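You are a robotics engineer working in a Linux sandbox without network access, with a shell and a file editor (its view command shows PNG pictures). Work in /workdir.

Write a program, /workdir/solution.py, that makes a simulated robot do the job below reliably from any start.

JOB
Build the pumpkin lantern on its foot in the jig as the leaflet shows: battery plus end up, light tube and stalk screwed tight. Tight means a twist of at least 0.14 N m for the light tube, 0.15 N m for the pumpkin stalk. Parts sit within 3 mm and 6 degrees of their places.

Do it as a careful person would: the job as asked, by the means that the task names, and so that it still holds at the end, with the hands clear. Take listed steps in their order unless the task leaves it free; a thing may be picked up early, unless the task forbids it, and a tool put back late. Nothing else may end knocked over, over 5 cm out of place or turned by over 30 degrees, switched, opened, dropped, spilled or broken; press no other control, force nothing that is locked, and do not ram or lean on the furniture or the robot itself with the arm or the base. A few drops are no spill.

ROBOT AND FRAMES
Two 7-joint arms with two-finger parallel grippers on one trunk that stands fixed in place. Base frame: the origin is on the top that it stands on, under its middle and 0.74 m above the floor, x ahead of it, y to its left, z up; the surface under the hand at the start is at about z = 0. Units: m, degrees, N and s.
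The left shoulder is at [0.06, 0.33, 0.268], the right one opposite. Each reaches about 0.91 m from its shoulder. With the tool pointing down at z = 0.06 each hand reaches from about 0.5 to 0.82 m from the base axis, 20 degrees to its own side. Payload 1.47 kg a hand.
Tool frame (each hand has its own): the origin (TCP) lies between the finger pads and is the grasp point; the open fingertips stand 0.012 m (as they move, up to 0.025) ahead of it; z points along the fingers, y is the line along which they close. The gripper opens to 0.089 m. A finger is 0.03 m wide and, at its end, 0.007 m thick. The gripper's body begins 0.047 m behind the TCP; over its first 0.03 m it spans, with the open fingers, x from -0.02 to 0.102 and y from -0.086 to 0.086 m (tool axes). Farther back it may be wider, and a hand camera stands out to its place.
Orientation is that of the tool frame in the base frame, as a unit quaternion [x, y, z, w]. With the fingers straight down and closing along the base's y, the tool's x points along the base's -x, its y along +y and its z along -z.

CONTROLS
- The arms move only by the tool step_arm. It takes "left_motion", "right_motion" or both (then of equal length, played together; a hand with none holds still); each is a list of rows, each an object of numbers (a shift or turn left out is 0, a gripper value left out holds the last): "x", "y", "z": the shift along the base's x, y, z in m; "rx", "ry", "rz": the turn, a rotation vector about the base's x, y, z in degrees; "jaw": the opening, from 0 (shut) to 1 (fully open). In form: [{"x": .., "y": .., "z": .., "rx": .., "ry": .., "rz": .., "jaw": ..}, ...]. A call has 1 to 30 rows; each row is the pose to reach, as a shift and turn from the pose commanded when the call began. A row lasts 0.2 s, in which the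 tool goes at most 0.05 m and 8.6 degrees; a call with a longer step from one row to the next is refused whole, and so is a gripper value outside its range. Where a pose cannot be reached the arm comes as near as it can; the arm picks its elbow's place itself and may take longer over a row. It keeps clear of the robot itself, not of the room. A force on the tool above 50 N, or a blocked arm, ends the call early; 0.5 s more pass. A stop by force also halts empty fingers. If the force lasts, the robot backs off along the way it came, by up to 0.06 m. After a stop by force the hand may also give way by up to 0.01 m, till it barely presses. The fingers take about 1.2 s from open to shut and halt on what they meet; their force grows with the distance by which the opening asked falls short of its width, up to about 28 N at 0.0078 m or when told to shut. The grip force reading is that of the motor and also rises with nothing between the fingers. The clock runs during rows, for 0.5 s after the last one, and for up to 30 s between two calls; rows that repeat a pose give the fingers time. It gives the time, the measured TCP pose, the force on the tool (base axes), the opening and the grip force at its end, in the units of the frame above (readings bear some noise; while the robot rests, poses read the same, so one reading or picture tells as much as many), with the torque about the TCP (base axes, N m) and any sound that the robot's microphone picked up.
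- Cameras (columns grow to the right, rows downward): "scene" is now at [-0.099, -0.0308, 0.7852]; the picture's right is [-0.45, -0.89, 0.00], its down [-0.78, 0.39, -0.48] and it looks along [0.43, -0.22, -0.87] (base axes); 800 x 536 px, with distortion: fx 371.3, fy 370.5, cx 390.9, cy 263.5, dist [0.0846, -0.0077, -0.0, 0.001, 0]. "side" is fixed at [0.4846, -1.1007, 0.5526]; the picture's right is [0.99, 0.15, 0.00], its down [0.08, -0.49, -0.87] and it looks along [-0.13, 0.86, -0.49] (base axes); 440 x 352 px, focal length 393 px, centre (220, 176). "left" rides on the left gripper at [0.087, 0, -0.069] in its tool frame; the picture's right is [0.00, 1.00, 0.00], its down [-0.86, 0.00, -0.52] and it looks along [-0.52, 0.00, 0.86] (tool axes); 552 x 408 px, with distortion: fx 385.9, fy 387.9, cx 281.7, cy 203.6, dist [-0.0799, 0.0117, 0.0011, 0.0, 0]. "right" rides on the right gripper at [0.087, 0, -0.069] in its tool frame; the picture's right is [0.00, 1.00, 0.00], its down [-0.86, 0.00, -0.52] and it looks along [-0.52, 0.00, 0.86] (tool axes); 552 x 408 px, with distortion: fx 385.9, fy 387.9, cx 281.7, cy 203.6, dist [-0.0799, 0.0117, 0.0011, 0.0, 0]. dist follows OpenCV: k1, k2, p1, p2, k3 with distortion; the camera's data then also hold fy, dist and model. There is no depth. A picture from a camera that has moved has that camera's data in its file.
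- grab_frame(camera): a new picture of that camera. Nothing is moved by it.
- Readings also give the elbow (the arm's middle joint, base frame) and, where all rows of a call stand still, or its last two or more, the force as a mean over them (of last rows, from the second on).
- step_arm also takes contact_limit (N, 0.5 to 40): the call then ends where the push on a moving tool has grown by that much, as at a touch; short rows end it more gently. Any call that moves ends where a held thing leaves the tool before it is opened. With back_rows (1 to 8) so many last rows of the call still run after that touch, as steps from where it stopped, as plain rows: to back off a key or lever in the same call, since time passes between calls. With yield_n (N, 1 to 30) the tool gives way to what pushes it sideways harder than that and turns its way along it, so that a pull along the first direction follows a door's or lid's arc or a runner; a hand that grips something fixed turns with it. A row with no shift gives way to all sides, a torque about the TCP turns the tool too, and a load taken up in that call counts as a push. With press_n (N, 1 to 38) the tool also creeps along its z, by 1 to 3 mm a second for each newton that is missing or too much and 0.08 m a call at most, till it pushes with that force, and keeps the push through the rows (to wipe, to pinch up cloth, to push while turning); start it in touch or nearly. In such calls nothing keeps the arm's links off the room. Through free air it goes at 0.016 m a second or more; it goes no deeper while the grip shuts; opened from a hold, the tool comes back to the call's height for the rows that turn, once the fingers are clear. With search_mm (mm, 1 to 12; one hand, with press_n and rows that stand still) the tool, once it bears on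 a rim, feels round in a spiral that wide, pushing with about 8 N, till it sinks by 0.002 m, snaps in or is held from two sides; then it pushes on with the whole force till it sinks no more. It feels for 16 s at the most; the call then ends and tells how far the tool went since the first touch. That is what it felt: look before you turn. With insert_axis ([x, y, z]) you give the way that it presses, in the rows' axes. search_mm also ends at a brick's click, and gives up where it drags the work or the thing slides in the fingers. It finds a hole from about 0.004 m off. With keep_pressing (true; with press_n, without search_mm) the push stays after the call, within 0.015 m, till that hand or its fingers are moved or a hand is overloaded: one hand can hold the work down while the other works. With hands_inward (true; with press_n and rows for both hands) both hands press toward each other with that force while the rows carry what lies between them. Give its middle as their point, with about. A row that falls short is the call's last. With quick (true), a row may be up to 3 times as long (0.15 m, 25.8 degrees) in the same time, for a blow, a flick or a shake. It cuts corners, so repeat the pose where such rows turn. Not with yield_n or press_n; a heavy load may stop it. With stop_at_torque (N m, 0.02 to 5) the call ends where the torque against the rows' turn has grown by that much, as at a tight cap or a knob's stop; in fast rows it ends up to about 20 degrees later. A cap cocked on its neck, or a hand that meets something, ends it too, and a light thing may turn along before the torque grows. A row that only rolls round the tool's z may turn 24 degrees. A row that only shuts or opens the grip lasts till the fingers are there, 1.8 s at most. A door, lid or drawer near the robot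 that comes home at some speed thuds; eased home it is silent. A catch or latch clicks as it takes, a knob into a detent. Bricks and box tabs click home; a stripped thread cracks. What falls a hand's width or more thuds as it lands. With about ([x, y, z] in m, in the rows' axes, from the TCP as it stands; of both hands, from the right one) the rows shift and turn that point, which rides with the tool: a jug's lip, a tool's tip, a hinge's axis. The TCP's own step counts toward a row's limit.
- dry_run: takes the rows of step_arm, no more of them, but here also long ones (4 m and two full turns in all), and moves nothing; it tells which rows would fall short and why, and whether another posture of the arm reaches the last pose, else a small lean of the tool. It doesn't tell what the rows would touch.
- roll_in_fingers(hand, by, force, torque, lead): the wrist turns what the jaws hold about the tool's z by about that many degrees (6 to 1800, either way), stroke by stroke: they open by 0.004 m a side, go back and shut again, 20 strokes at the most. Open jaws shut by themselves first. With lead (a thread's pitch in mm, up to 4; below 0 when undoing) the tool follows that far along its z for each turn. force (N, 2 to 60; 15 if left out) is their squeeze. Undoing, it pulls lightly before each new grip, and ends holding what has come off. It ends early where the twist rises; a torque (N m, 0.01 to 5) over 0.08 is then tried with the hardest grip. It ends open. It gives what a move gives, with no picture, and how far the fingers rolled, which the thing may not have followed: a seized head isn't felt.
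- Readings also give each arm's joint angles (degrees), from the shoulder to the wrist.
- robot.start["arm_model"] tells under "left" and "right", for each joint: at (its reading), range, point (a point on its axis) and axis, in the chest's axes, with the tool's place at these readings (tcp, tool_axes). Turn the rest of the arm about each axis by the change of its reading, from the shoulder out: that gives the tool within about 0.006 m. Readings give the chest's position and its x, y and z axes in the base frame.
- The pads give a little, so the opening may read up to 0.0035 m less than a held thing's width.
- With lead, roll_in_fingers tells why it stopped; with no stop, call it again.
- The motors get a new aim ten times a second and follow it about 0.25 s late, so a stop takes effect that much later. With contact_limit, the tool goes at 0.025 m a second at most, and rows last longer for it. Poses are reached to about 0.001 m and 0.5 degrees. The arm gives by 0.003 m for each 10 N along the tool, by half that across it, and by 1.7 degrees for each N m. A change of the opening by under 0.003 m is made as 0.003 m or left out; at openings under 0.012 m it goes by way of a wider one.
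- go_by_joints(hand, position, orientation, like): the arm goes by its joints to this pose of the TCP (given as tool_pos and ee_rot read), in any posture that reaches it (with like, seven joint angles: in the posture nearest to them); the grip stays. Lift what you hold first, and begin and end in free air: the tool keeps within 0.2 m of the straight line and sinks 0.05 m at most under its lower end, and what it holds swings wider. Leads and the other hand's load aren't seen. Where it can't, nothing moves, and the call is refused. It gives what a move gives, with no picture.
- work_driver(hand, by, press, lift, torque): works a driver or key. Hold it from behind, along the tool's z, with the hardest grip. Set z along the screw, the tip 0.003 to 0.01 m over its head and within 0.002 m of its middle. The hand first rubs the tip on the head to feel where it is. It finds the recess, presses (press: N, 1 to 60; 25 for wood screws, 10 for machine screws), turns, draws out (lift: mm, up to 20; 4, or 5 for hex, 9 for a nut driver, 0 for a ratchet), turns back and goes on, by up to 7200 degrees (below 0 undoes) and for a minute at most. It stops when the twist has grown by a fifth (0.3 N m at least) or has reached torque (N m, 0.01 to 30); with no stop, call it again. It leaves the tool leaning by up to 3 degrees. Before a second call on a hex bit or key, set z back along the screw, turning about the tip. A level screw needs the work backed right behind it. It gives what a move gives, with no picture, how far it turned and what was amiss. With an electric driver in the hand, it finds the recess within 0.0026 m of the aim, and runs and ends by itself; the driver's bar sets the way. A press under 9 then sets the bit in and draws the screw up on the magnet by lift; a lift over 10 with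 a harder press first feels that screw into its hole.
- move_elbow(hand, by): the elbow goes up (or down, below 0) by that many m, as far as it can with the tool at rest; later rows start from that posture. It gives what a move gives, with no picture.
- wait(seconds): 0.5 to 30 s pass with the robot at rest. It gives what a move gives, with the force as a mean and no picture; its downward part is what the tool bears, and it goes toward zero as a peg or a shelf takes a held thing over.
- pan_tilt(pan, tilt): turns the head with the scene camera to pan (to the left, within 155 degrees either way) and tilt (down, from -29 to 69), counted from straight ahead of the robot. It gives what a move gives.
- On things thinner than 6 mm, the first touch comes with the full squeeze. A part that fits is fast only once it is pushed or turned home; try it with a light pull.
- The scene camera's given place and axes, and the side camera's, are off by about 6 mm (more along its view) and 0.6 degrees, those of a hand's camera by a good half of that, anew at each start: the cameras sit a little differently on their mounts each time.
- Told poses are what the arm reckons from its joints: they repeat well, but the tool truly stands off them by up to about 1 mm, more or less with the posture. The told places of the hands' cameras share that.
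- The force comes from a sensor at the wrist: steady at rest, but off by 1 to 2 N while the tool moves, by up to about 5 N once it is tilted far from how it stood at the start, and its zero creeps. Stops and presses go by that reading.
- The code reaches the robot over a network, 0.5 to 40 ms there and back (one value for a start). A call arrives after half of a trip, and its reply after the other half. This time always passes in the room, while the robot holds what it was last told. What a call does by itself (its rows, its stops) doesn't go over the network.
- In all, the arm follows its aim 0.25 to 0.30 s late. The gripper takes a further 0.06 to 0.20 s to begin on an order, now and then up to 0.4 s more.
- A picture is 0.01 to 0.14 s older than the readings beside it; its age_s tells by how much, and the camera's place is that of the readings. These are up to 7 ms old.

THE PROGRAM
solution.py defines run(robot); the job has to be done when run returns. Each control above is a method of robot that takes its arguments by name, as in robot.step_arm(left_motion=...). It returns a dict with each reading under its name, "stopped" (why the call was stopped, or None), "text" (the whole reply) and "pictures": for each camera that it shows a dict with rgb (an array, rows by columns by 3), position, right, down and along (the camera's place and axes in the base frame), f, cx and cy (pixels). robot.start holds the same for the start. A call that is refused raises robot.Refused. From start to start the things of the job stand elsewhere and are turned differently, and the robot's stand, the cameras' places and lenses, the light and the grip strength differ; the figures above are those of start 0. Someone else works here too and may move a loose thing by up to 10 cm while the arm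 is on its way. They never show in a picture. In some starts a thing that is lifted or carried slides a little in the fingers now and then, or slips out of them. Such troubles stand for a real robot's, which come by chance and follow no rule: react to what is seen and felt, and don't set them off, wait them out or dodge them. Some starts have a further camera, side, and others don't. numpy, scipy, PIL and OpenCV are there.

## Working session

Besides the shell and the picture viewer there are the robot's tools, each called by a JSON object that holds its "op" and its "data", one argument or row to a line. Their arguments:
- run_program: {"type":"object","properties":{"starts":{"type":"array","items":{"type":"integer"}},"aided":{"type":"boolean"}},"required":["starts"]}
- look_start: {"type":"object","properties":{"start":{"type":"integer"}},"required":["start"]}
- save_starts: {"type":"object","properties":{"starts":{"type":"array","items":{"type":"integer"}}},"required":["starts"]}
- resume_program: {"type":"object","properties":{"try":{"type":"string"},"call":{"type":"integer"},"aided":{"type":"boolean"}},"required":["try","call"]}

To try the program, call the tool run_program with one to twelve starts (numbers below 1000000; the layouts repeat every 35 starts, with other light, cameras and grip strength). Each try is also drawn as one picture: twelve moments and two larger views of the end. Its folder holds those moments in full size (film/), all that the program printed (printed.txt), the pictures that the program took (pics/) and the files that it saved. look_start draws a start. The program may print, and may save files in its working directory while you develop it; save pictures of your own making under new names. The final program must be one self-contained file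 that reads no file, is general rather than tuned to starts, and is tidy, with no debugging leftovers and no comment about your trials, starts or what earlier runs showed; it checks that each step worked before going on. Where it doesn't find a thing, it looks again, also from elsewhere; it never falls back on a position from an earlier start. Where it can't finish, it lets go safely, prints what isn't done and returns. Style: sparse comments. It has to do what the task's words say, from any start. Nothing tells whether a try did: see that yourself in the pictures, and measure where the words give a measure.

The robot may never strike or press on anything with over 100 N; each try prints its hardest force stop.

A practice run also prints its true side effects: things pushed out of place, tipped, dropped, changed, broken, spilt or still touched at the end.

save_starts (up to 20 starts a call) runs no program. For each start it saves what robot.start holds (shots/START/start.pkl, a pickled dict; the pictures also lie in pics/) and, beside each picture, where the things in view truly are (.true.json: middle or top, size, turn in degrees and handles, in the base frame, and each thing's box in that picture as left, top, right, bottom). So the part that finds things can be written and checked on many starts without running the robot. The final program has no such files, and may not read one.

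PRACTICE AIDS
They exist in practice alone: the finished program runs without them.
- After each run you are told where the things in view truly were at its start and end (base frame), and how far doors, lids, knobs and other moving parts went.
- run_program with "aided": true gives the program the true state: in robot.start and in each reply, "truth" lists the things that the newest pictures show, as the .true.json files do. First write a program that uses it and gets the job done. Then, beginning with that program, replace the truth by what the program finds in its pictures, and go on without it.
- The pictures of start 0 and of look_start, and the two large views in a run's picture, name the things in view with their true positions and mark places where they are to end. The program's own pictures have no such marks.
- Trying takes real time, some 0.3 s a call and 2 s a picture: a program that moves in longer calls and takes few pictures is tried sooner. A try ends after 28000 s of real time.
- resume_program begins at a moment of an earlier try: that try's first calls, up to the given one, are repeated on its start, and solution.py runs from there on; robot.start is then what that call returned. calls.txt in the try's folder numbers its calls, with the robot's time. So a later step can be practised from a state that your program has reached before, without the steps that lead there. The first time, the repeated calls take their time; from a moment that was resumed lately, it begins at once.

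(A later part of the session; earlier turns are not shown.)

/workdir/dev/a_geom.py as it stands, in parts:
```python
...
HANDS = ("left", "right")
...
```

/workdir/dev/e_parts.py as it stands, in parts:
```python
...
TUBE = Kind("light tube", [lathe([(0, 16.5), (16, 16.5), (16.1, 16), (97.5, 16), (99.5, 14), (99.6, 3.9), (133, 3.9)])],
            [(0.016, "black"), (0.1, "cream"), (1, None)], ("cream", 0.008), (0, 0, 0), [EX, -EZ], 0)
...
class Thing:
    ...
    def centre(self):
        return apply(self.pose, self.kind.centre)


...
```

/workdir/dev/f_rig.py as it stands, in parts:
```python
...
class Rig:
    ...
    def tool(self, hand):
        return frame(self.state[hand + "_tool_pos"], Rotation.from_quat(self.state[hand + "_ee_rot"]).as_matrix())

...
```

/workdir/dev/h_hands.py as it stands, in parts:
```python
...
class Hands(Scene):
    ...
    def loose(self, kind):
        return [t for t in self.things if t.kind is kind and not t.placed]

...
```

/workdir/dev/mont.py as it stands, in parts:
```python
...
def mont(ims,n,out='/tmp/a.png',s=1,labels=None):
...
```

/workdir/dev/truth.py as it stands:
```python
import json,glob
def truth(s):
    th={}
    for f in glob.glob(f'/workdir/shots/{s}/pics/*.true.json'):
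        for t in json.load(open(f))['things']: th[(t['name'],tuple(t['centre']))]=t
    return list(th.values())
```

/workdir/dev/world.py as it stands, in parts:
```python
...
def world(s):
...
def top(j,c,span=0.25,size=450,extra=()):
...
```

```bash
cd /workdir/dev; cat h_hands.py; cat dbg_tail.py
```

```text
from g_scene import *
#<<<


# ---------------------------------------------------------------- grasps

class Grasp:
    """A tool pose in a part's frame. With a final grasp the part can be assembled."""

    def __init__(self, tips, z, x, width, cost=0.0, final=False):
        R = axes(np.asarray(z, float), np.asarray(x, float))
        self.pose = frame(np.asarray(tips) / 1000 - finger_reach(width / 1000) * R[:, 2], R)
        self.width, self.cost, self.final = width / 1000, cost, final


def round_grasps(width, ways):
    """Grasps all round a part's z axis: (tilt off the axis, x and z of the fingertips' middle, cost, final)."""
    out = []
    for tilt, x, z, cost, final in ways:
        for yaw in range(0, 360, 20):
            R = turn(EZ, yaw)
            lean = R @ turn(EY, -tilt)
            out.append(Grasp(R @ [x, 0, z], -lean[:, 2], lean[:, 0], width, cost, final))
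    return out


def leaning(tilts, reach, z, final):
    """Ways of gripping with the lower corner of the fingers at this height, so far past the axis."""
    return [(t, np.sign(t) * (15 * np.cos(np.radians(t)) - reach), z + 15 * np.sin(np.radians(abs(t))), 1.0, final)
            for t in tilts]


def lobe_grasps():
    out = []
    for end in (1, -1):
        out.append(Grasp([6, 0, 44.6 * end], -end * EZ, -EX, 12, final=True))
        for face, tilt in ((1, 0), (1, 20), (1, 40), (1, -12), (-1, 0), (-1, 20)):
            z = turn(EY, end * face * tilt) @ (face * EX)
            inward = np.cross(z, EY) * -end * face
            corner = np.array([face * (9 if face > 0 else 2.5), 0, (45 + max(-tilt, 0) / 8) * end])
            if tilt > 0:
                corner += [0, 0, -end * 1.0]
            for camera in (1, -1):
                out.append(Grasp(corner - 15 * inward, z, camera * inward, 12, 0.3 - 0.3 * camera + abs(tilt) / 100))
        for side in (1, -1):
            out.append(Grasp([24, 7 * side, 0], side * EY, end * EZ, 19.5, 1.5))
        out.append(Grasp([33, 0, 0], EX, end * EZ, 60, 4.0))
    return out


GRASPS = {
    BATTERY: round_grasps(14, [(0, 0, 34, 0, True), (90, 5, 10, 0, False), (-90, -5, 10, 0.5, False), (180, 0, 16, 0, False)]
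                          + leaning((20, 40, 55, -20, -35), 6, 30, True)),
    TUBE: round_grasps(32, [(0, 0, 72, 0, True), (90, 9, 42, 0, False), (-90, -9, 42, 0.3, False), (90, 9, 25, 1, False),
                            (-90, -9, 25, 1, False), (120, 4, 38, 1, False), (-120, -4, 38, 1, False), (60, 4, 30, 1, False),
                            (-60, -4, 30, 1, False), (90, 9, 80, 3, False), (-90, -9, 80, 3, False)]
                       + leaning((35, 55, -35), 8, 65, False)),
    LOBE: lobe_grasps(),
    CROWN: round_grasps(26, [(0, 0, 15.7, 0, True)] + leaning((20, 40, -20, -35), 5, 15.7, True)),
    LEAF: (round_grasps(22, [(0, 0, 3, 0, True)] + leaning((20, 40, -20, -35), 4, 2.8, True))
           + [Grasp([32, 0, 5], EZ, side * EX, 32) for side in (1, -1)]),
    STALK: round_grasps(23, [(0, 0, 13, 0, True)] + leaning((20, 45, -20, -40), 11, 10, False)
                        + [(135, 0, 11, 1, False), (-135, 0, 11, 1, False)])}


def backed(T, distance):
    return shifted(T, -distance * T[:3, 2])


def partners(thing):
    """The final grasps that a second hand can take of this held part, the roomiest first."""
    first = inv(thing.pose)
    points = np.vstack([apply(backed(first, d), hand_points(thing.grasp.width + 0.012, 0.008)) for d in (0, 0.02)])
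    found = []
    for other in GRASPS[thing.kind]:
        if other.final and not other.cost:
            boxes = hand_boxes(other.width + 0.014)
            room = min(box_distance(apply(inv(backed(other.pose, d)), points), boxes).min() for d in (0, 0.03))
            aside = abs(other.pose[:3, 1] @ first[:3, 1])
            if room > 0.004:
                found.append((min(room, 0.008) + 0.01 * aside, other))
    return [other for _, other in sorted(found, key=lambda f: -f[0])[:2]]


def serves(thing):
    """Whether the part is held so that it can be assembled."""
    slid = thing.pose @ thing.grasp.pose
    return thing.grasp.final and np.linalg.norm(slid[:3, 3]) < 0.009 and angle(slid[:3, 2], EZ) < 12 and thing.misses < 3


# ---------------------------------------------------------------- handling

class Hands(Scene):
    """Picks parts up, hands them over and puts them down."""

    def idle(self, hand):
        """The other arm as it would stand out of the way."""
        q = np.radians([0.0, -40, 0, 130, 0, 60, 0])
        return q, self.arms[OTHER[hand]].tool(q)[0], OPEN

    def way_out(self, hand, T, q, near, wide, ways):
        """A straight way from T to free air: its end and the joints there, or None."""
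        steps = np.arange(0, 0.221, 0.01)
        for way in ways:
            tools = np.array([shifted(T, d * unit(way)) for d in steps])
            free = np.flatnonzero((wide.hand_slack(tools) >= 0.002) & (steps > 0.035))
            if not len(free):
                continue
            tools = tools[:free[0] + 1]
            room = near.hand_slack(tools)
            joints, good = self.arms[hand].solve(tools, np.tile(q, (len(tools), 1)))
            if (room.min() >= min(room[0], 0) - 0.002 and good.all() and np.abs(np.diff(joints, axis=0)).max() < 0.15
                    and wide.slack(joints[-1])[0] >= 0):
                return tools[-1], joints[-1]
        return None

    def withdraw(self, hand, skip=(), back=True):
        """Takes the hand straight out into free air, along its own axis or upward."""
        T, q = self.tool(hand), self.joints(hand)
        wide = self.space(hand)
        if wide.slack(q)[0] >= 0:
            return
        near = self.space(hand, load=None, skip=skip, margin=0.002, floor=0.001)
        ways = [-T[:3, 2], EZ - T[:3, 2], EZ][::1 if back else -1]
        out = self.way_out(hand, T, q, near, wide, ways + [EZ + 0.6 * heading(a) for a in range(0, 360, 45)])
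        reply = self.line(hand, out[0] if out else shifted(T, 0.06 * ways[0]), 0.015)
        if reply["stopped"]:
            raise Trouble(f"the {hand} hand stopped on its way out: {reply['stopped']}")

    def plan_pick(self, thing, hands):
        """The cheapest (hand, grasp, opening, pose in free air, joints there) from which the work can go on."""
        kind, options = thing.kind, []
        grasps = [g for g in GRASPS[kind] if (thing.pose @ g.pose)[2, 2] < -0.45]
        for hand in hands:
            for spare, extra in ((0.014, 0), (0.007, 2)):
                for width in {g.width for g in grasps}:
                    group = [g for g in grasps if g.width == width]
                    tools = np.array([thing.pose @ g.pose for g in group])
                    costs = np.array([extra + g.cost + 1.5 * (not g.final) + (angle(T[:3, 2], -EZ) / 35) ** 2
                                      for g, T in zip(group, tools)])
                    near = self.space(hand, width + spare, None, (thing,), self.idle(hand), margin=0.003, floor=0.0005)
                    costs += 60 * np.maximum(0.01 - near.near_hand(tools, near.points, np.zeros(len(near.points))), 0)
                    options += [(cost, hand, group[i], width + spare, q, near) for cost, i, q in self.ranked(hand, tools, near, costs)]
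                if sum(o[1] == hand for o in options) > 30:
                    break
        options.sort(key=lambda o: o[0] + 3 * np.linalg.norm(thing.centre() - self.arms[o[1]].shoulder))
        wide = {(hand, opening): self.space(hand, opening, None, other=self.idle(hand))
                for hand, opening in {(o[1], o[3]) for o in options}}
        for _, hand, grasp, opening, q, near in options[:60]:
            T = thing.pose @ grasp.pose
            out = self.way_out(hand, T, q, near, wide[hand, opening], [-T[:3, 2]])
            if out:
                return (hand, grasp, opening, *out)
        return None

    def close_in(self, hand, goal, limit=8):
        """The last stretch to a grasp, ending at a touch."""
        reply = self.line(hand, goal, 0.005, contact_limit=limit)
        if reply["stopped"] and gap(self.tool(hand), goal)[0] > 0.0025:
            raise Trouble(f"the {hand} hand met something: {reply['stopped']}")

    def grip(self, hand, width):
        got = self.jaw(hand, 0)
        log("grip", hand, got, self.state[hand + "_gripper_force"])  # DBG
        if not width - 0.0055 < got < width + 0.003:
            self.jaw(hand, max(got, width) + 0.01)
            raise Trouble(f"the {hand} hand closed to {got * 1000:.0f} mm, not {width * 1000:.0f} mm")

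    def inspect(self, hand, thing, azimuth):
        """A close picture of a part, from about this azimuth."""
        self.park(OTHER[hand])
        choices = [(d, azimuth + a, s, abs(abs(a) - 60) / 60 + abs(s - 28) / 20 + 8 * d)
                   for d in (0.23, 0.29, 0.36) for a in range(-180, 180, 30) for s in (15, 28, 45)]
        solids = cKDTree(np.vstack([self.solids["mast"], self.solids["leaflet"]]
                                   + [apply(t.pose, t.kind.points) for t in self.things if t.placed]))
        eyes = np.array([(self.view_pose(hand, thing.centre(), *c[:3]) @ self.camera[hand])[:3, 3] for c in choices])
        sight = solids.query(np.linspace(thing.centre(), eyes, 30)[3:], distance_upper_bound=0.05)[0].min(0)
        pic = self.view(hand, thing.centre(), [(*c[:3], c[3] + 150 * max(0.035 - s, 0)) for c, s in zip(choices, sight)])
        if pic is None:
            raise Trouble(f"the {hand} hand cannot look at the {thing.kind.name}")
        self.observe([pic])
        return pic

    def pick(self, thing):
        """Looks at a loose part, picks it up and gives the hand."""
        kind = thing.kind
        plan = self.plan_pick(thing, HANDS)
        hand = plan[0] if plan else min(HANDS, key=lambda h: np.linalg.norm(thing.centre() - self.arms[h].shoulder))
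        pics = [self.inspect(hand, thing, bearing(-plan[3][:3, 0]) if plan else bearing(thing.centre()))]
        for attempt in range(3):
            if thing not in self.things:
                raise Trouble(f"the {kind.name} is not where it was")
            plan = self.plan_pick(thing, [hand])
            if plan is None and len(pics) == 1:
                pics.append(self.inspect(hand, thing, bearing(pics[0].pose[:3, 2])))
                self.observe(pics[::-1])
                continue
            if plan is None:
                break
            _, grasp, opening, above, q = plan
            self.jaw(hand, opening)
            if not self.travel(hand, above, q):
                break
            planned = thing.pose @ grasp.pose
            self.line(hand, backed(planned, 0.035))
            pics = [self.picture(hand), pics[0]]
            self.observe(pics)
            LOG.append(("pick", self.state["t"], kind, list(pics), thing.pose, None, None, None))  # DBG
            if thing in self.things:
                goal = self.nearest_grasp(thing, grasp, planned)
                distance, degrees = gap(goal, planned)
                near = self.space(hand, opening, None, (thing,), margin=0.001, floor=0)
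                log("pick", kind.name, hand, f"q{thing.quality:.2f} d{distance * 1000:.1f} a{degrees:.1f} tilt{angle(goal[:3, 2], -EZ):.0f} w{grasp.width}", grasp.final, thing.centre())  # DBG
                if distance < 0.012 and degrees < 15 and near.hand_slack([goal, backed(goal, 0.015)]).min() >= 0:
                    self.line(hand, backed(goal, 0.025))
                    self.close_in(hand, goal)
                    self.grip(hand, grasp.width)
                    self.things.remove(thing)
                    thing.pose, thing.grasp, thing.misses = inv(self.tool(hand)) @ thing.pose, grasp, 0
                    self.held[hand] = thing
                    self.withdraw(hand, back=False)
                    return hand
            self.withdraw(hand)
        thing.misses += 1
        raise Trouble(f"no way was found to grip the {kind.name}")

    def nearest_grasp(self, thing, grasp, planned):
        """The grasp on the part as it is seen now, with the part's frame turned so that it is nearest to the plan."""
        wanted = planned @ inv(grasp.pose)
        if thing.kind is LOBE:
            turns = [np.eye(4), frame(R=turn(EX, 180))]
        elif thing.kind is LEAF:
            turns = [np.eye(4)]
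        else:
            turns = [flat(0, 0, bearing(thing.pose[:3, :3].T @ wanted[:3, 0]))]
        same = min((thing.pose @ T for T in turns), key=lambda T: gap(T, wanted)[1])
        if thing.kind is not STALK:
            thing.pose = same
        return same @ grasp.pose

    def measure(self, pics, holder):
        """The part that the holder has, as the pictures show it. It may have slid and swung between the pads."""
        thing, tool = self.held[holder], self.tool(holder)
        kind, pads = thing.kind, backed(tool, 0.008 - finger_reach(thing.grasp.width))
        for pic in pics:
            self.screen(pic, thing)
        sigma = np.array([0.004, 0.0012, 0.004, 0.02, 0.12, 0.15 if kind in (LEAF, STALK) else 0.03])
        sigma += 0 if pics[0].hand == holder else np.repeat([0.001, 0.01], 3)
        seen = fit(kind, pics, tool @ thing.pose, pads, sigma)
        if seen.quality < 0.75 and len(pics) > 1:
            slides = np.stack(np.meshgrid(np.linspace(-0.012, 0.012, 7), 0, np.linspace(-0.012, 0.02, 9), 0,
                                          np.radians(np.arange(-84, 85, 6)), 0), -1).reshape(-1, 6)
            poses = np.array([moved(tool @ thing.pose, pads, d) for d in slides])
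            score = likeness(kind, pics, poses) - 0.002 * np.linalg.norm(slides / sigma, axis=1)
            guess = shaken(kind, pics, poses[score.argmax()], pads, sigma / 2, self.rng)
            seen = max(seen, fit(kind, pics, guess, pads, sigma), key=lambda t: t.quality)
        d = inv(pads) @ seen.pose @ inv(tool @ thing.pose) @ pads  # DBG
        LOG.append(("held", self.state["t"], kind, list(pics), seen.pose, pads, tool @ thing.pose, sigma))  # DBG
        log("held", kind.name, holder, [p.hand[0] for p in pics], f"q{seen.quality:.2f} s{seen.shown:.2f}", d[:3, 3] * 1000, np.degrees(rotvec(d[:3, :3])), self.versus(seen))  # DBG
        return seen

    def side_view(self, hand):
        """The other hand's picture of what this hand holds, if it can get one."""
        centre = apply(self.tool(hand), self.held[hand].centre())
        across, leaflet = bearing(self.tool(hand)[:3, 1]), bearing(self.leaflet[:3, 3] - centre)
        pic = self.view(OTHER[hand], centre, [
            (d, across + a, s, abs(wrap(a, 180)) / 25 + abs(s - 65) / 20 + 8 * d + 2 * (abs(wrap(across + a - leaflet)) < 45))
            for d in (0.24, 0.3, 0.37) for a in range(0, 360, 20) for s in (45, 60, 75)])
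        self.park(OTHER[hand])
        return [pic] if pic else []

    def examine(self, hand):
        """Measures how the part lies in the hand, in doubt with both cameras."""
        thing = self.held[hand]
        seen, pics = None, []
        if thing.kind is not TUBE and not thing.misses:
            pics = [self.picture(hand)]
            seen = self.measure(pics, hand)
            slide, swing = gap(self.tool(hand) @ thing.pose, seen.pose)
        if seen is None or seen.quality < 0.65 or slide > 0.008 or swing > 8:
            pics = self.side_view(hand)
            seen = self.measure([self.picture(hand)] + pics, hand)
        if seen.quality < 0.4:
            raise Trouble(f"the {thing.kind.name} is not seen in the {hand} hand")
        thing.pose = inv(self.tool(hand)) @ seen.pose

    def plan_handover(self, giver):
        """The giver's pose and joints, the taker's grasp, and its pose and joints in free air."""
        taker, thing = OTHER[giver], self.held[giver]
        across = np.sign(self.arms[taker].shoulder[1]) * 90
        foot = self.foot[giver][:3, 3]
        spots = np.array([(x, y, z) for x in (0.2, 0.28, 0.36, 0.44) for y in np.arange(-0.24, 0.25, 0.08) for z in (0.14, 0.2)])
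        spot_costs = 6 * spots[:, 2] + 25 * np.maximum(0.22 - np.linalg.norm((spots - foot)[:, :2], axis=1), 0) + 2 * abs(spots[:, 1])
        gives, takes, costs, grasps = [], [], [], []
        for grasp in partners(thing):
            second = thing.pose @ grasp.pose
            lateral = unit(EZ - second[:3, 2])
            down = -EX if second[2, 2] < -0.9 else EZ
            local = frame(apply(thing.pose, thing.kind.centre), axes(lateral, down))
            for azimuth, lean, pitch in np.stack(np.meshgrid([-40, -20, 0, 20, 40], [0, 30, 55], [-25, 0, 25]), -1).reshape(-1, 3):
                R = turn(EZ, azimuth) @ turn(EY, -lean) @ turn(EX, pitch) @ axes(heading(across), -EZ)
                for spot, cost in zip(spots, spot_costs):
                    gives.append(frame(spot, R) @ inv(local))
                    takes.append(backed(gives[-1] @ second, 0.09))
                    costs.append(cost + (abs(azimuth) + lean + abs(pitch)) / 80)
                    grasps.append(grasp)
        if not gives:
            return None
        order = np.argsort(costs + self.rng.uniform(0, 2, len(costs)))
        mine = self.space(giver, other=self.idle(giver))
        theirs = self.space(taker, 0.05, None, ("held",), self.idle(taker))
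        gives, takes, costs = np.array(gives), np.array(takes), np.array(costs)
        for chunk in np.split(order, range(150, len(order), 150))[:8]:
            chunk = chunk[(mine.hand_slack(gives[chunk]) >= 0) & (theirs.hand_slack(takes[chunk]) >= 0)]
            best = [{i: (cost, q) for cost, i, q in self.ranked(hand, tools[chunk], space)[::-1]} if len(chunk) else {}
                    for hand, tools, space in ((giver, gives, mine), (taker, takes, theirs))]
            for i in sorted(set(best[0]) & set(best[1]), key=lambda i: costs[chunk[i]] + best[0][i][0] + best[1][i][0])[:6]:
                k, grasp = chunk[i], grasps[chunk[i]]
                tools = np.array([backed(takes[k], -d) for d in np.linspace(0, 0.09, 4)])
                q, good = self.arms[taker].solve(tools, np.tile(best[1][i][1], (4, 1)))
                near = self.space(taker, grasp.width + 0.014, None, ("held",), (best[0][i][1], gives[k], self.width(giver)), margin=0.002)
                if good.all() and np.abs(q[0] - q[-1]).max() < 0.6 and near.slack(q).min() >= 0:
                    return gives[k], best[0][i][1], grasp, takes[k], q[0]
        return None

    def hand_over(self, giver):
        """Passes the part to the other hand, which takes it with a final grasp; False if there is no way."""
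        taker, thing = OTHER[giver], self.held[giver]
        plan = self.plan_handover(giver)
        if plan is None or not self.travel(giver, *plan[:2]):
            return False
        grasp, wait, q = plan[2:]
        self.jaw(taker, grasp.width + 0.014)
        if not self.travel(taker, wait, q, self.space(taker, margin=0.012)):
            return False
        for _ in range(2):
            seen = self.measure([self.picture(taker), self.picture(giver)], giver)
            if seen.quality < 0.4:
                raise Trouble(f"the {thing.kind.name} is not seen in the {giver} hand")
            slid = gap(self.tool(giver) @ thing.pose, seen.pose)
            if slid[0] > 0.012 or slid[1] > 10:
                thing.pose = inv(self.tool(giver)) @ seen.pose
                raise Trouble(f"the {thing.kind.name} has slid in the {giver} hand")
            goal = self.nearest_grasp(seen, grasp, wait)
            if self.line(taker, backed(goal, 0.025))["stopped"]:
                raise Trouble("the hands met")
            if seen.quality > 0.7:
                break
        self.close_in(taker, goal, 5)
        self.grip(taker, grasp.width)
        log("forces", self.force(giver), self.force(taker))  # DBG
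        self.jaw(giver, thing.grasp.width + 0.012)
        thing.pose, thing.grasp, thing.misses = inv(self.tool(taker)) @ seen.pose, grasp, 0
        self.held = {giver: None, taker: thing}
        self.line(giver, backed(self.tool(giver), 0.06))
        self.park(giver)
        return True

    def put_down(self, hand):
        """Sets the part down on a free spot, in the best way of resting that this grasp allows."""
        thing = self.held[hand]
        kind = thing.kind
        near = self.space(hand, self.width(hand) + 0.012, None, margin=0.01, floor=0.0005)
        spots = apply(self.leaflet, [(x, y, 0) for x in np.arange(-0.42, 0.43, 0.03) for y in np.arange(-0.54, -0.13, 0.03)])
        room = near.tree.query(spots + 0.02 * EZ)[0] - kind.radius
        costs = (40 * np.maximum(0.07 - room, 0) + 20 * np.maximum(0.2 - np.linalg.norm(spots - self.foot[hand][:3, 3], axis=1), 0)
                 + 20 * np.maximum(0.22 - spots[:, 0], 0) + 2 * np.linalg.norm(spots - self.tool(hand)[:3, 3], axis=1))
        best = [i for i in np.argsort(costs) if room[i] > 0.015][:10]
        for rest in kind.rests:
            spins = [np.eye(4), frame(R=turn(EX, 180))] if kind is LOBE else [flat(0, 0, a) for a in range(0, 360, 5 if kind is not LEAF else 360)]
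            rest = min((rest @ S for S in spins), key=lambda T: (T @ inv(thing.pose))[2, 2])
            poses = [flat(*spots[i, :2], yaw) @ rest for i in best for yaw in range(0, 360, 45)]
            if not poses or (rest @ inv(thing.pose))[2, 2] > -0.45:
                continue
            for _, i, q in self.ranked(hand, np.array(poses) @ inv(thing.pose), near, np.repeat(costs[best], 8))[:5]:
                out = self.way_out(hand, poses[i] @ inv(thing.pose), q, near, self.space(hand), [EZ])
                if out and self.travel(hand, *out):
                    self.attempt(self.examine, hand)
                    goal = poses[i] @ inv(thing.pose)
                    self.line(hand, shifted(goal, (out[0][2, 3] - goal[2, 3]) * EZ))
                    self.line(hand, shifted(goal, -0.006 * EZ), 0.005, contact_limit=2.5)
                    self.let_go(hand)
                    self.withdraw(hand, (thing,))
                    return True
        return False

    def let_go(self, hand, spare=0.012):
        thing, self.held[hand] = self.held[hand], None
        thing.pose = self.tool(hand) @ thing.pose
        self.things.append(thing)
        self.jaw(hand, thing.grasp.width + spare)
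        return thing

    def loose(self, kind):
        return [t for t in self.things if t.kind is kind and not t.placed]

    def fetch(self, kind):
        """Gets a part of this kind into a hand with a final grasp, and gives that hand."""
        for _ in range(5):
            hand = next((h for h in HANDS if self.held[h]), None)
            if hand is None:
                if not self.survey(lambda: bool(self.loose(kind))):
                    raise Trouble(f"no loose {kind.name} was found")
                foot = self.foot["left"][:3, 3]
                hand = self.pick(min(self.loose(kind), key=lambda t: np.linalg.norm(t.centre() - foot) + 0.3 * t.misses - t.quality))
            if serves(self.held[hand]):
                return hand
            if self.hand_over(hand):
                return OTHER[hand]
            if not self.put_down(hand):
                break
        raise Trouble(f"the {kind.name} could not be taken in a way that serves")
import pickle, traceback, time, copy
OBJ = {('k', k.name): k for k in KINDS}; OBJ.update({('g', k.name, i): g for k in KINDS for i, g in enumerate(GRASPS[k])}); IDS = {id(v): k for k, v in OBJ.items()}
def plain(o):
    if id(o) in IDS: return ('OBJ', IDS[id(o)])
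    if isinstance(o, (Thing, Picture)): return (type(o).__name__, id(o), {k: plain(v) for k, v in o.__dict__.items() if k != 'cache'})
    if isinstance(o, dict): return {k: plain(v) for k, v in o.items()}
    if isinstance(o, list): return [plain(v) for v in o]
    if isinstance(o, tuple): return ('tuple', [plain(v) for v in o])
    return o
def snapshot(job, step, why):
    log('TROUBLE', step.__name__, why, '|', ' < '.join(f'{f.name}:{f.lineno}' for f in traceback.extract_tb(why.__traceback__)[:0:-1]) if why else '')
    d = {k: v for k, v in job.__dict__.items() if k not in ('robot', 'cells', 'arms', 'state')}
    d['state'] = {k: v for k, v in job.state.items() if k != 'pictures'}
    d['LOG'] = LOG[-6:] if why else LOG
    pickle.dump(plain(d), open(f'snap_{NOW[0]:04.0f}.pkl' if why else 'end.pkl', 'wb'))
Job.snapshot = snapshot
def run(robot):
    t0 = time.time(); job = Job(robot); job.build()
    log('cpu', time.process_time(), 'wall', t0 % 1e4, time.time() - t0); LOG.clear(); snapshot(job, run, None)

def versus(job, seen):
    V = seen.kind.shape.vertices; c = apply(seen.pose, (V.min(0) + V.max(0)) / 2)
    ts = [t for t in getattr(job, 'truth', None) or [] if seen.kind.name in t['name']]
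    if not ts: return ''
    t = min(ts, key=lambda t: np.linalg.norm(c - t['centre']))
    return f"| err {(c - t['centre']) * 1000} tilt {angle(seen.pose[:3, 2], EZ):.0f}/{t['tilt']}"
Job.versus = versus
```

```bash
cd /workdir/dev; cat world.py t_plan.py fit_fingers.py off.py ed.py; ls /workdir/runs; free -m
```

```text
import sys; sys.path.insert(0,'/workdir/dev')
from off import *
from truth import truth
import time
NAME={'battery':BATTERY,'pumpkin lobe':LOBE,'light tube':TUBE,'pumpkin crown':CROWN,'pumpkin leaf':LEAF,'pumpkin stalk':STALK}
if not os.path.exists('/workdir/dev/wood.npy'):
    j=offline('020_start5',788); W=apply(inv(j.foot['left']),j.solids['wood']); np.save('/workdir/dev/wood.npy',W[np.linalg.norm(W,axis=1)<0.36])
WOOD=np.load('/workdir/dev/wood.npy')
def mid(t):
    V=t.kind.shape.vertices; return apply(t.pose,(V.min(0)+V.max(0))/2)
class Sim(Job):
    """Planning only: moves are made by setting the state."""
    def put(self,hand,q):
        T=self.arms[hand].tool(q)[0]; self.state[hand+'_joint angles']=np.degrees(q); self.state[hand+'_tool_pos']=T[:3,3]; self.state[hand+'_ee_rot']=Rotation.from_matrix(T[:3,:3]).as_quat()
    def follow(self,hand,path,goal): self.put(hand,path[-1]); return True
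    def snapshot(self,*a): pass
def world(s):
    r=R(); r.start=pickle.load(open(f'/workdir/shots/{s}/start.pkl','rb')); j=Sim(r)
    for t in truth(s):
        c,yaw,tilt=np.array(t['centre']),t['yaw'],t['tilt']
        if 'leaflet' in t['name']: j.set_leaflet((c[0],c[1],yaw))
        elif 'foot' in t['name']:
            foot=flat(c[0],c[1],yaw); j.foot={h:foot for h in HANDS}; j.solids['wood']=apply(foot,WOOD)
            j.solids["foot"] = apply(foot, np.vstack([lathe([(20, r) for r in range(5, 66, 6)], 60).reshape(-1, 3), lathe([(10, 63), (32, 11)], 60).reshape(-1, 3)]))
        else:
            k=NAME[t['name']]
            Rm=turn(EZ,yaw)@turn(EY,min(tilt,180-tilt)) if k is LOBE else turn(EZ,yaw-90)@turn(EY,90) if tilt==90 else turn(EZ,yaw)
            u=Thing(k,frame(R=Rm),0.9); u.pose=shifted(u.pose,c-mid(u)); u.shown=1; j.things.append(u)
    j.floor=0.075
    for h in HANDS: j.park(h)
    return j
def seat(j,t):
    foot=j.foot['left']@flat(0,0,0,SITS[t.kind])
    t.pose=foot if t.kind is not LOBE else foot@flat(0,0,60*len(j.placed(LOBE)))@frame(SLOT_RADIUS*EX); t.placed=True
def top(j,c,span=0.25,size=450,extra=()):
    im=np.full((size,size,3),255,np.uint8)
    def dots(P,col):
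        for p in P: cv2.circle(im,(int(size/2-(p[1]-c[1])/span*size/2),int(size/2-(p[0]-c[0])/span*size/2)),0,col)
    for n,P in j.solids.items(): dots(P[P[:,2]<0.3],(150,150,150))
    for h in HANDS: cv2.circle(im,(int(size/2-(j.arms[h].shoulder[1]-c[1])/span*size/2),int(size/2-(j.arms[h].shoulder[0]-c[0])/span*size/2)),int(0.066/span*size/2),(0,0,0))
    for t in j.things: dots(apply(t.pose,t.kind.points),{LOBE:(255,120,0),TUBE:(0,0,255)}.get(t.kind,(0,160,0)))
    for P in extra: dots(P,(255,0,255))
    return im
import inspect as _i, textwrap as _t, b_arm as _b
_src=_t.dedent(_i.getsource(Space.slack)).replace('return np.min(slack, axis=0)','return np.array(slack).T').replace('def slack','def why')
exec(_src,_b.__dict__); Space.why=_b.why
from world import *
for s in map(int,sys.argv[1:]) if len(sys.argv)>1 else range(35):
    j=world(s); t0=time.time(); o=''
    while j.due():
        k=j.due()[0]; bad=[]
        for t in sorted(j.loose(k),key=lambda t:np.linalg.norm(t.centre()-j.foot['left'][:3,3])):
            p=j.plan_pick(t,HANDS)
            if p: break
        else:
            t=j.loose(k)[0]; o+=f' NOPLAN {k.name}{t.centre()[:2]}'
        if p and (p[1].cost>1.2 or k is not LOBE and k is not TUBE and not p[1].final): o+=f' {k.name}{t.centre()[:2]}{p[0][0]} c{p[1].cost} f{int(p[1].final)}'
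        seat(j,t)
    print(s,f'{time.time()-t0:.0f}s',o,flush=True)
import sys; sys.path.insert(0,'/workdir/dev')
from off import *
from scipy.optimize import least_squares
def lines(g):
    z1,x2,y3,z4=g
    return np.array([[[10,44.5,z1],[-10,44.5,z1]],[[x2,44.5,6],[x2,44.5,-10]],[[15,y3,9],[15,y3,-2]],[[15,46.8,z4],[15,50,z4]]])/1000
def pts(g,n=10):
    L=lines(g); L=np.vstack([L,L*[1,-1,1]]); s=np.linspace(0,1,n)[:,None,None]
    return (L[:,0]+s*(L[:,1]-L[:,0])).reshape(-1,3),np.tile(L[:,1]-L[:,0],(n,1))
g=np.array([11.3,-14.5,51.5,12.0]); D=[]
for s in sorted(int(d) for d in os.listdir('/workdir/shots')):
    st=pickle.load(open(f'/workdir/shots/{s}/start.pkl','rb'))
    for h in HANDS:
        p=Picture(st['pictures'][h]); p.tone=np.full(3,130.); p.tool=frame(st[h+'_tool_pos'],Rotation.from_quat(st[h+'_ee_rot']).as_matrix()); p.tag=(s,h); D.append(p)
def geo(p,g):
    P,A=pts(g); px,n=edge_normals(p,p.tool,P,A)
    c=p.project(apply(p.tool,np.sign(P[:,1:2])*[0,0.047,0]+[0.003,0,-0.003])); n*=np.sign(((c-px)*n).sum(1))[:,None]; return P,px,n
for p in D:
    im=np.log(cv2.GaussianBlur(light(p)[...,1],(0,0),1)+0.03); P,px,n=geo(p,g)
    G=np.stack(np.meshgrid(np.arange(-12,12.1,0.7),np.arange(-12,12.1,0.7),np.arange(-16,16.1,2)),-1).reshape(-1,1,3)/1000
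    q=p.lens(apply(inv(p.told)@p.tool,P)-G); sc=np.clip(sample(im,q-2*n)-sample(im,q+2*n),-0.3,0.8).mean(1)
    p.m=np.r_[G[sc.argmax(),0],0,0,0]; p.sc=sc.max()
D=[p for p in D if p.sc>0.6]; print(len(D))
SIG=np.repeat([0.004,0.006],3)
for it in range(5):
    res=[]
    for p in D:
        for reach in (4,2,1.5):
            p.pose=p.told@twist(p.m); P,px,n=geo(p,g); off,st=find_edges(light(p)[...,1]**0.7,px,n,reach); ok=st>0.012; at=px+off[:,None]*n
            f=lambda x:((p.lens(apply(inv(p.told@twist(p.m+x))@p.tool,P))-at)*n).sum(1)[ok]
            x,left,H=solve(f,SIG,p.m,max(0.35,reach/3)); p.m=p.m+x
        p.obs=(at,n,ok); p.left=left
    N=len(D)
    def F(v):
        P=pts(v[:4])[0]; out=[]
        for p,m in zip(D,v[4:].reshape(-1,6)):
            at,n,ok=p.obs; r=((p.lens(apply(inv(p.told@twist(m))@p.tool,P))-at)*n).sum(1)*ok
            out+=[r/np.sqrt(1+(r/0.4)**2)/0.6,m/[0.003,0.003,0.005,0.006,0.006,0.006]]
        return np.concatenate(out)
    from scipy.sparse import lil_matrix
    S=lil_matrix((N*86,4+6*N)); S[:,:4]=1
    for i in range(N): S[86*i:86*i+86,4+6*i:10+6*i]=1
    r=least_squares(F,np.r_[g,np.concatenate([p.m for p in D])],jac_sparsity=S,x_scale='jac',max_nfev=15,diff_step=None)
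    g=r.x[:4]; M=r.x[4:].reshape(-1,6)
    for p,m in zip(D,M): p.m=m
    print(g,'mean',M.mean(0)*1000,'sd',M.std(0)*1000,'res',np.median([np.median(abs(p.left)) for p in D]))
R_=np.array([((p.lens(apply(inv(p.told@twist(p.m))@p.tool,pts(g)[0]))-p.obs[0])*p.obs[1]).sum(1) for p in D]); print(np.median(R_,0).reshape(10,8).T)
for p in D:
    if p.tag[0] in (0,1,2,3,5,6,10): print(p.tag,p.m[:3]*1000,np.degrees(p.m[3:]))
pickle.dump({p.tag:p.m for p in D},open('/tmp/fm.pkl','wb'))
import sys; sys.path.insert(0,'/workdir/dev')
import os; os.chdir('/tmp')
import pickle,glob,re
from i_job import *
import a_geom
from mont import mont
OBJ={('k',k.name):k for k in KINDS}; OBJ.update({('g',k.name,i):g for k in KINDS for i,g in enumerate(GRASPS[k])})
def rich(o,seen):
    if isinstance(o,tuple):
        if o[0]=='OBJ': return OBJ.get(o[1])
        if o[0]=='tuple': return tuple(rich(v,seen) for v in o[1])
        if o[1] not in seen:
            c={'Thing':Thing,'Picture':Picture}[o[0]]; x=seen[o[1]]=c.__new__(c); x.__dict__.update(rich(o[2],seen))
            if c is Picture: x.cache={}
        return seen[o[1]]
    if isinstance(o,dict): return {k:rich(v,seen) for k,v in o.items()}
    if isinstance(o,list): return [rich(v,seen) for v in o]
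    return o
class R: Refused=KeyError
def offline(run,snap=None):
    fs=sorted(glob.glob(f'/workdir/runs/{run}/snap_*.pkl'))
    f=f'/workdir/runs/{run}/end.pkl' if snap=='end' else fs[0] if snap is None else min(fs,key=lambda f:abs(int(f[-8:-4])-snap))
    d=rich(pickle.load(open(f,'rb')),{})
    r=R(); r.start=dict(d['state']); r.start['pictures']=pickle.load(open('/workdir/shots/0/start.pkl','rb'))['pictures']
    Job.versus=lambda s,t:''; Job.snapshot=lambda *a:None
    j=Job(r); j.__dict__.update(d); return j
def draw(kind,pic,T,size=330):
    pts,n=kind.outline(pic,T); px=pic.project(apply(T,pts)) if len(pts) else pic.size[None]/2
    w=int(min(np.ptp(px,axis=0).max()/2+22,260)); c=(px.min(0)/2+px.max(0)/2).astype(int)-w; s=size/(2*w)
    im=(255*(pic.rgb/255.)**0.7).astype(np.uint8); cv2.drawContours(im,cv2.findContours(pic.hidden,cv2.RETR_LIST,cv2.CHAIN_APPROX_NONE)[0],-1,(160,0,160))
    im=cv2.warpAffine(im,np.array([[s,0,(0.5-c[0])*s-.5],[0,s,(0.5-c[1])*s-.5]]),(size,size),flags=cv2.INTER_CUBIC)
    for q in (px-c+.5)*s-.5: cv2.circle(im,tuple(np.round(q).astype(int)),0,(0,255,255))
    return im
def fits(j,n=4):
    ims=[];lab=[]
    for tag,t,kind,pics,T,*_ in j.LOG[-n:]:
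        for p in pics: ims.append(draw(kind,p,T)); lab.append(f'{tag} {t:.0f} {p.hand}')
    mont(ims,4,labels=lab)
if __name__=='__main__':
    j=offline(sys.argv[1],int(sys.argv[2]) if len(sys.argv)>2 else None); fits(j,int(sys.argv[3]) if len(sys.argv)>3 else 4)
    for t in j.things: print(t.kind.name,t.centre(),f'q{t.quality:.2f} s{t.shown:.2f}',t.placed,t.misses)
def sub(f,old,new,n=1):
    s=open('/workdir/dev/'+f).read()
    assert s.count(old)>=1,(f,old)
    assert n==0 or s.count(old)==n,(f,old,s.count(old))
    open('/workdir/dev/'+f,'w').write(s.replace(old,new))
def between(f,a,b,new):
    s=open('/workdir/dev/'+f).read()
    i=s.index(a); j=s.index(b,i) if b else len(s)
    open('/workdir/dev/'+f,'w').write(s[:i]+new+s[j:])
002_start1
004_start2
005_start2
006_start13
007_start13
009_start13
010_start1
010_start10
011_start12
011_start14
011_start2
011_start20
011_start25
011_start8
012_start8
013_start13
014_start13
015_start13
016_start13
017_start13
018_start0
018_start3
018_start4
019_start4
020_start0
020_start1
020_start10
020_start2
020_start5
020_start6
               total        used        free      shared  buff/cache   available
Mem:            3984         320        3392          13         493        3664
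Swap:              0           0           0
```

View /workdir/start0/pics/000_scene.png

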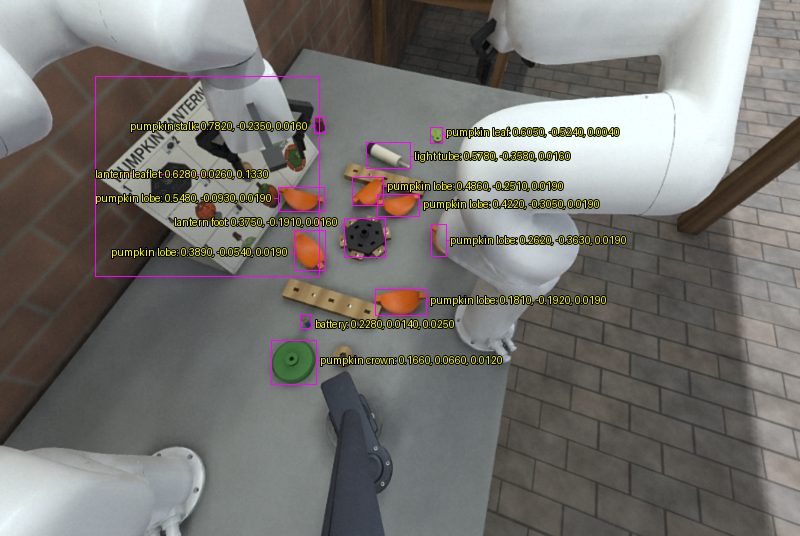

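```bash
cd /workdir; for r in 020_start0 020_start6 020_start2; do echo == $r; grep -h -E "roll|proud|TROUBLE|recentre|stalk" runs/$r/log.txt | cut -c1-420; done; tail -3 runs/020_start0/log.txt | cut -c1-200
```

```text
== 020_start0
[215] roll left [  0.01   0.52 117.57] F [ 0.6  0.2 -0.1] M [-0.02  0.06 -0.01] 0.0474 False ['fingers rolled: 1000.0', 'strokes: 7']
[239] stopped roll_in_fingers the twist at the wrist rose to the torque asked for
[239] roll left [ -0.06   0.88 117.27] F [ 0.3 -0.1  0. ] M [-0.01  0.03  0.  ] 0.0474 True ['fingers rolled: 90.0', 'strokes: 3']
[245] proud -0.0904932326232788 True
[457] TROUBLE add no way was found to grip the lobe | pick:1574 < fetch:1754 < add:1936
[549] TROUBLE add the lobe has slid in the right hand | hand_over:1692 < fetch:1757 < add:1936
[738] === add stalk 1
[750] pick stalk right q0.83 d0.5 a0.0 tilt20 w0.023 False [ 0.78 -0.24  0.01]
[760] held stalk right ['r'] q0.65 s0.87 [-2.07  1.68  1.93] [-0.07  2.09 -0.75] | err [-1.59 -1.84 -3.88] tilt 2/0
[772] held stalk right ['r', 'l'] q0.69 s0.59 [ 0.6   1.64 -0.3 ] [ 0.06  0.   -0.77] | err [-0.22 -2.38 -0.15] tilt 0/0
[789] pick stalk right q0.68 d1.5 a0.0 tilt0 w0.023 True [ 0.75 -0.35  0.01]
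[799] held stalk right ['r'] q0.91 s0.85 [ 0.75  1.37 -0.77] [-0.24 -0.08 -0.57] | err [-0.93 -1.62 -0.9 ] tilt 0/0
[803] recentre (np.float64(0.002931753161213199), np.float64(0.4724084816953436))
[866] roll right [ -0.63   0.76 184.67] F [-0.3 -0.2  0.5] M [ 0.02 -0.03 -0.01] 0.0346 False ['fingers rolled: 960.0', 'strokes: 6']
[927] roll right [  0.09   1.02 183.37] F [-0.3 -0.3  0.9] M [ 0.04 -0.02 -0.03] 0.0346 False ['fingers rolled: 900.0', 'strokes: 6']
[932] proud 0.9120944475389803 False
[1004] roll right [  0.14   0.38 187.17] F [-0.5  0.1  0.2] M [-0.02 -0.05 -0.02] 0.0346 False ['fingers rolled: -1030.0', 'strokes: 6']
[1075] stopped roll_in_fingers it has come off its thread and is still held
[1075] roll right [ -0.62   1.04 196.57] F [-0.1 -0.2  0.1] M [ 0.03  0.01 -0.03] 0.0224 True ['fingers rolled: -950.0', 'strokes: 6']
[1076] TROUBLE add the stalk did not screw down | screw:1901 < add:1940
[1077] === add stalk 0
[1092] held stalk right ['r', 'l'] q0.78 s0.79 [-2.57  2.12 -2.81] [  0.71   2.98 -14.08] | err [-0.11 -1.9  -1.81] tilt 3/1
[1110] pick stalk right q0.83 d1.2 a0.0 tilt0 w0.023 True [ 0.36 -0.44  0.01]
[1119] held stalk right ['r'] q0.00 s0.00 [ 0. -0.  0.] [-0. -0.  0.] | err [-0.71  0.01 -0.95] tilt 0/0
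[1126] held stalk right ['r', 'l'] q0.34 s0.58 [-1.87  0.12  1.47] [-0.04 -1.75 -0.25] | err [-2.73  0.12 -2.39] tilt 2/0
[1126] TROUBLE add the stalk is not seen in the right hand | examine:1633 < bring:1808 < add:1937
[1126] === add stalk 0
[1133] held stalk right ['r', 'l'] q0.32 s0.59 [-1.73 -0.03  1.52] [ 0.06 -2.83 -1.52] | err [-2.68  0.25 -2.42] tilt 3/0
[1133] TROUBLE add the stalk is not seen in the right hand | examine:1633 < bring:1808 < add:1937
[1133] === add stalk 0
[1141] held stalk right ['r', 'l'] q0.36 s0.58 [-2.5   0.38  1.98] [-0.04  0.1  -0.  ] | err [-3.22 -0.1  -2.93] tilt 0/0
[1141] TROUBLE add the stalk is not seen in the right hand | examine:1633 < bring:1808 < add:1937
[1141] === add stalk 0
[1153] held stalk right ['r', 'l'] q0.84 s0.42 [ 0.66  2.34 -0.59] [-0.22  0.67 -1.03] | err [-1.25 -1.97 -0.77] tilt 1/0
[1169] pick stalk right q0.83 d0.3 a0.2 tilt0 w0.023 True [ 0.36 -0.44  0.01]
[1178] held stalk right ['r'] q0.64 s0.85 [-0.86  1.87  0.56] [-0.14  2.01 -1.81] | err [-0.55 -2.19 -0.69] tilt 2/0
[1191] held stalk right ['r', 'l'] q0.71 s0.56 [-0.38  1.93  0.21] [-0.   -0.21 -0.85] | err [-0.28 -2.44 -0.36] tilt 0/0
[1277] roll right [  0.94   0.99 181.87] F [-0.6 -0.1  0.3] M [ 0.03 -0.05 -0.02] 0.0349 False ['fingers rolled: 1030.0', 'strokes: 7']
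[1337] roll right [  1.69   0.19 181.87] F [-0.3 -0.2  0.3] M [ 0.04  0.01 -0.02] 0.0349 False ['fingers rolled: 900.0', 'strokes: 6']
[1342] proud 0.7120944475390023 False
[1414] roll right [  0.43   0.65 187.27] F [-0.4 -0.2  0.2] M [ 0.04 -0.01 -0.01] 0.0349 False ['fingers rolled: -1030.0', 'strokes: 6']
[1476] roll right [ -0.14   0.39 192.67] F [ 0.  -0.4  0.3] M [ 0.06  0.05 -0.01] 0.0349 False ['fingers rolled: -820.0', 'strokes: 6']
[1478] TROUBLE add the stalk did not screw down | screw:1901 < add:1940
[1479] === add stalk 0
[1482] TROUBLE add the right arm stopped on its way: stopped (right hand): the force on the tool passed its limit at 59 N (the readings are from after the stop); the commanded pose is now the measured one | follow:1099 < travel:1074 < put_down:1726 < fetch:1759 < add:1936
[1482] === add stalk 0
[1484] TROUBLE add the right arm stopped on its way: stopped (right hand): the force on the tool passed its limit at 52 N (the readings are from after the stop); the commanded pose is now the measured one | follow:1099 < travel:1074 < put_down:1726 < fetch:1759 < add:1936
[1486] TROUBLE put_down the right arm stopped on its way: stopped (right hand): the force on the tool passed its limit at 60 N (the readings are from after the stop); the commanded pose is now the measured one | follow:1099 < travel:1074 < put_down:1726
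[1487] TROUBLE run None | 
== 020_start6
[234] stopped roll_in_fingers the twist at the wrist rose to the torque asked for
[234] roll left [ -0.79   0.73 117.24] F [-0.3  0.4  0.3] M [-0.05 -0.05  0.01] 0.0476 True ['fingers rolled: 1070.0', 'strokes: 8']
[240] proud 0.18190266662643229 True
[562] TROUBLE add no way was found to grip the lobe | pick:1574 < fetch:1754 < add:1936
[568] TROUBLE add no way was found to grip the lobe | pick:1574 < fetch:1754 < add:1936
[578] TROUBLE add no way was found to grip the lobe | pick:1574 < fetch:1754 < add:1936
[585] TROUBLE add no way was found to grip the lobe | pick:1574 < fetch:1754 < add:1936
[592] TROUBLE add no way was found to grip the lobe | pick:1574 < fetch:1754 < add:1936
[599] TROUBLE add no way was found to grip the lobe | pick:1574 < fetch:1754 < add:1936
[606] TROUBLE add no way was found to grip the lobe | pick:1574 < fetch:1754 < add:1936
[610] TROUBLE run None | 
== 020_start2
[210] recentre (np.float64(0.0025190816574680356), np.float64(0.4861689876145697))
[276] roll left [  0.32   0.88 117.09] F [-0.4  0.  -0.4] M [ 0.01 -0.04 -0.01] 0.0475 False ['fingers rolled: 940.0', 'strokes: 6']
[301] stopped roll_in_fingers the twist at the wrist rose to the torque asked for
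[301] roll left [ -0.19   1.08 118.19] F [-0.4  0.  -0.3] M [ 0.01 -0.05 -0.02] 0.0473 True ['fingers rolled: 134.0', 'strokes: 3']
[308] proud 0.0263622522417295 True
[1486] TROUBLE put_down the right arm stopped on its way: stopped (right hand): the force on the tool passed its limit at 60 N (the readings are from after the stop); the commanded pose is now the mea
[1487] cpu 97.022636518 wall 9124.050458192825 1908.327229976654
[1487] TROUBLE run None | 
```

```bash
cd /workdir/dev; cat > /tmp/v.py <<'E'
from world import *
j=world(0)
for h in HANDS:
  for q2,q4 in ((-40,130),(-25,130),(-25,115),(-10,120),(0,110),(0,125),(10,105),(-10,105)):
    q=np.radians([0,q2,0,q4,0,180-q2-q4,0]); T=j.arms[h].tool(q)[0]; print(h,q2,q4,T[:3,3],T[:3,2],j.arms[h].spin[0], np.degrees(j.arms[h].low[[0,1,3,5]]),np.degrees(j.arms[h].high[[0,1,3,5]]))
ims=[];lab=[]
for s in (1,7):
    j=world(s); t=j.loose(TUBE)[0]; ims.append(top(j,t.centre(),0.2)); lab.append(str(s))
    print(s,[(u.kind.name,u.centre()) for u in j.things if np.linalg.norm(u.centre()-t.centre())<0.15])
for s,c in ((6,(0.075,-0.078)),(34,(-0.03,0.14))):
    j=world(s); ims.append(top(j,c,0.3)); lab.append(str(s))
mont(ims,2,labels=lab)
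E
PYTHONPATH=/workdir/dev python3 /tmp/v.py; cat mont.py
```

```text
import cv2,numpy as np,pickle,sys
def mont(ims,n,out='/tmp/a.png',s=1,labels=None):
    ims=[np.ascontiguousarray(i) for i in ims]
    if s!=1: ims=[cv2.resize(i,None,fx=s,fy=s,interpolation=cv2.INTER_CUBIC if s>1 else cv2.INTER_AREA) for i in ims]
    h=max(i.shape[0] for i in ims); w=max(i.shape[1] for i in ims)
    o=np.zeros((h*((len(ims)+n-1)//n),w*n,3),np.uint8)
    for k,i in enumerate(ims):
        if i.ndim==2: i=np.dstack([i]*3)
        if labels: cv2.putText(i,str(labels[k]),(3,14),0,0.45,(255,255,0),1,cv2.LINE_AA)
        o[k//n*h:k//n*h+i.shape[0],k%n*w:k%n*w+i.shape[1]]=i
    cv2.imwrite(out,o[...,::-1])Traceback (most recent call last):
  File "/tmp/v.py", line 1, in <module>
    from world import *
  File "/workdir/dev/world.py", line 2, in <module>
    from off import *
  File "/workdir/dev/off.py", line 4, in <module>
    from i_job import *
  File "/workdir/dev/i_job.py", line 1, in <module>
    from h_hands import *
  File "/workdir/dev/h_hands.py", line 1, in <module>
    from g_scene import *
  File "/workdir/dev/g_scene.py", line 1, in <module>
    from f_rig import *
  File "/workdir/dev/f_rig.py", line 1, in <module>
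    from e_parts import *
  File "/workdir/dev/e_parts.py", line 1, in <module>
    from d_see import *
  File "/workdir/dev/d_see.py", line 1, in <module>
    from c_fit import *
  File "/workdir/dev/c_fit.py", line 1, in <module>
    from b_arm import *
  File "/workdir/dev/b_arm.py", line 1, in <module>
    from a_geom import *
  File "/workdir/dev/a_geom.py", line 2, in <module>
    import cv2
ModuleNotFoundError: No module named 'cv2'
```

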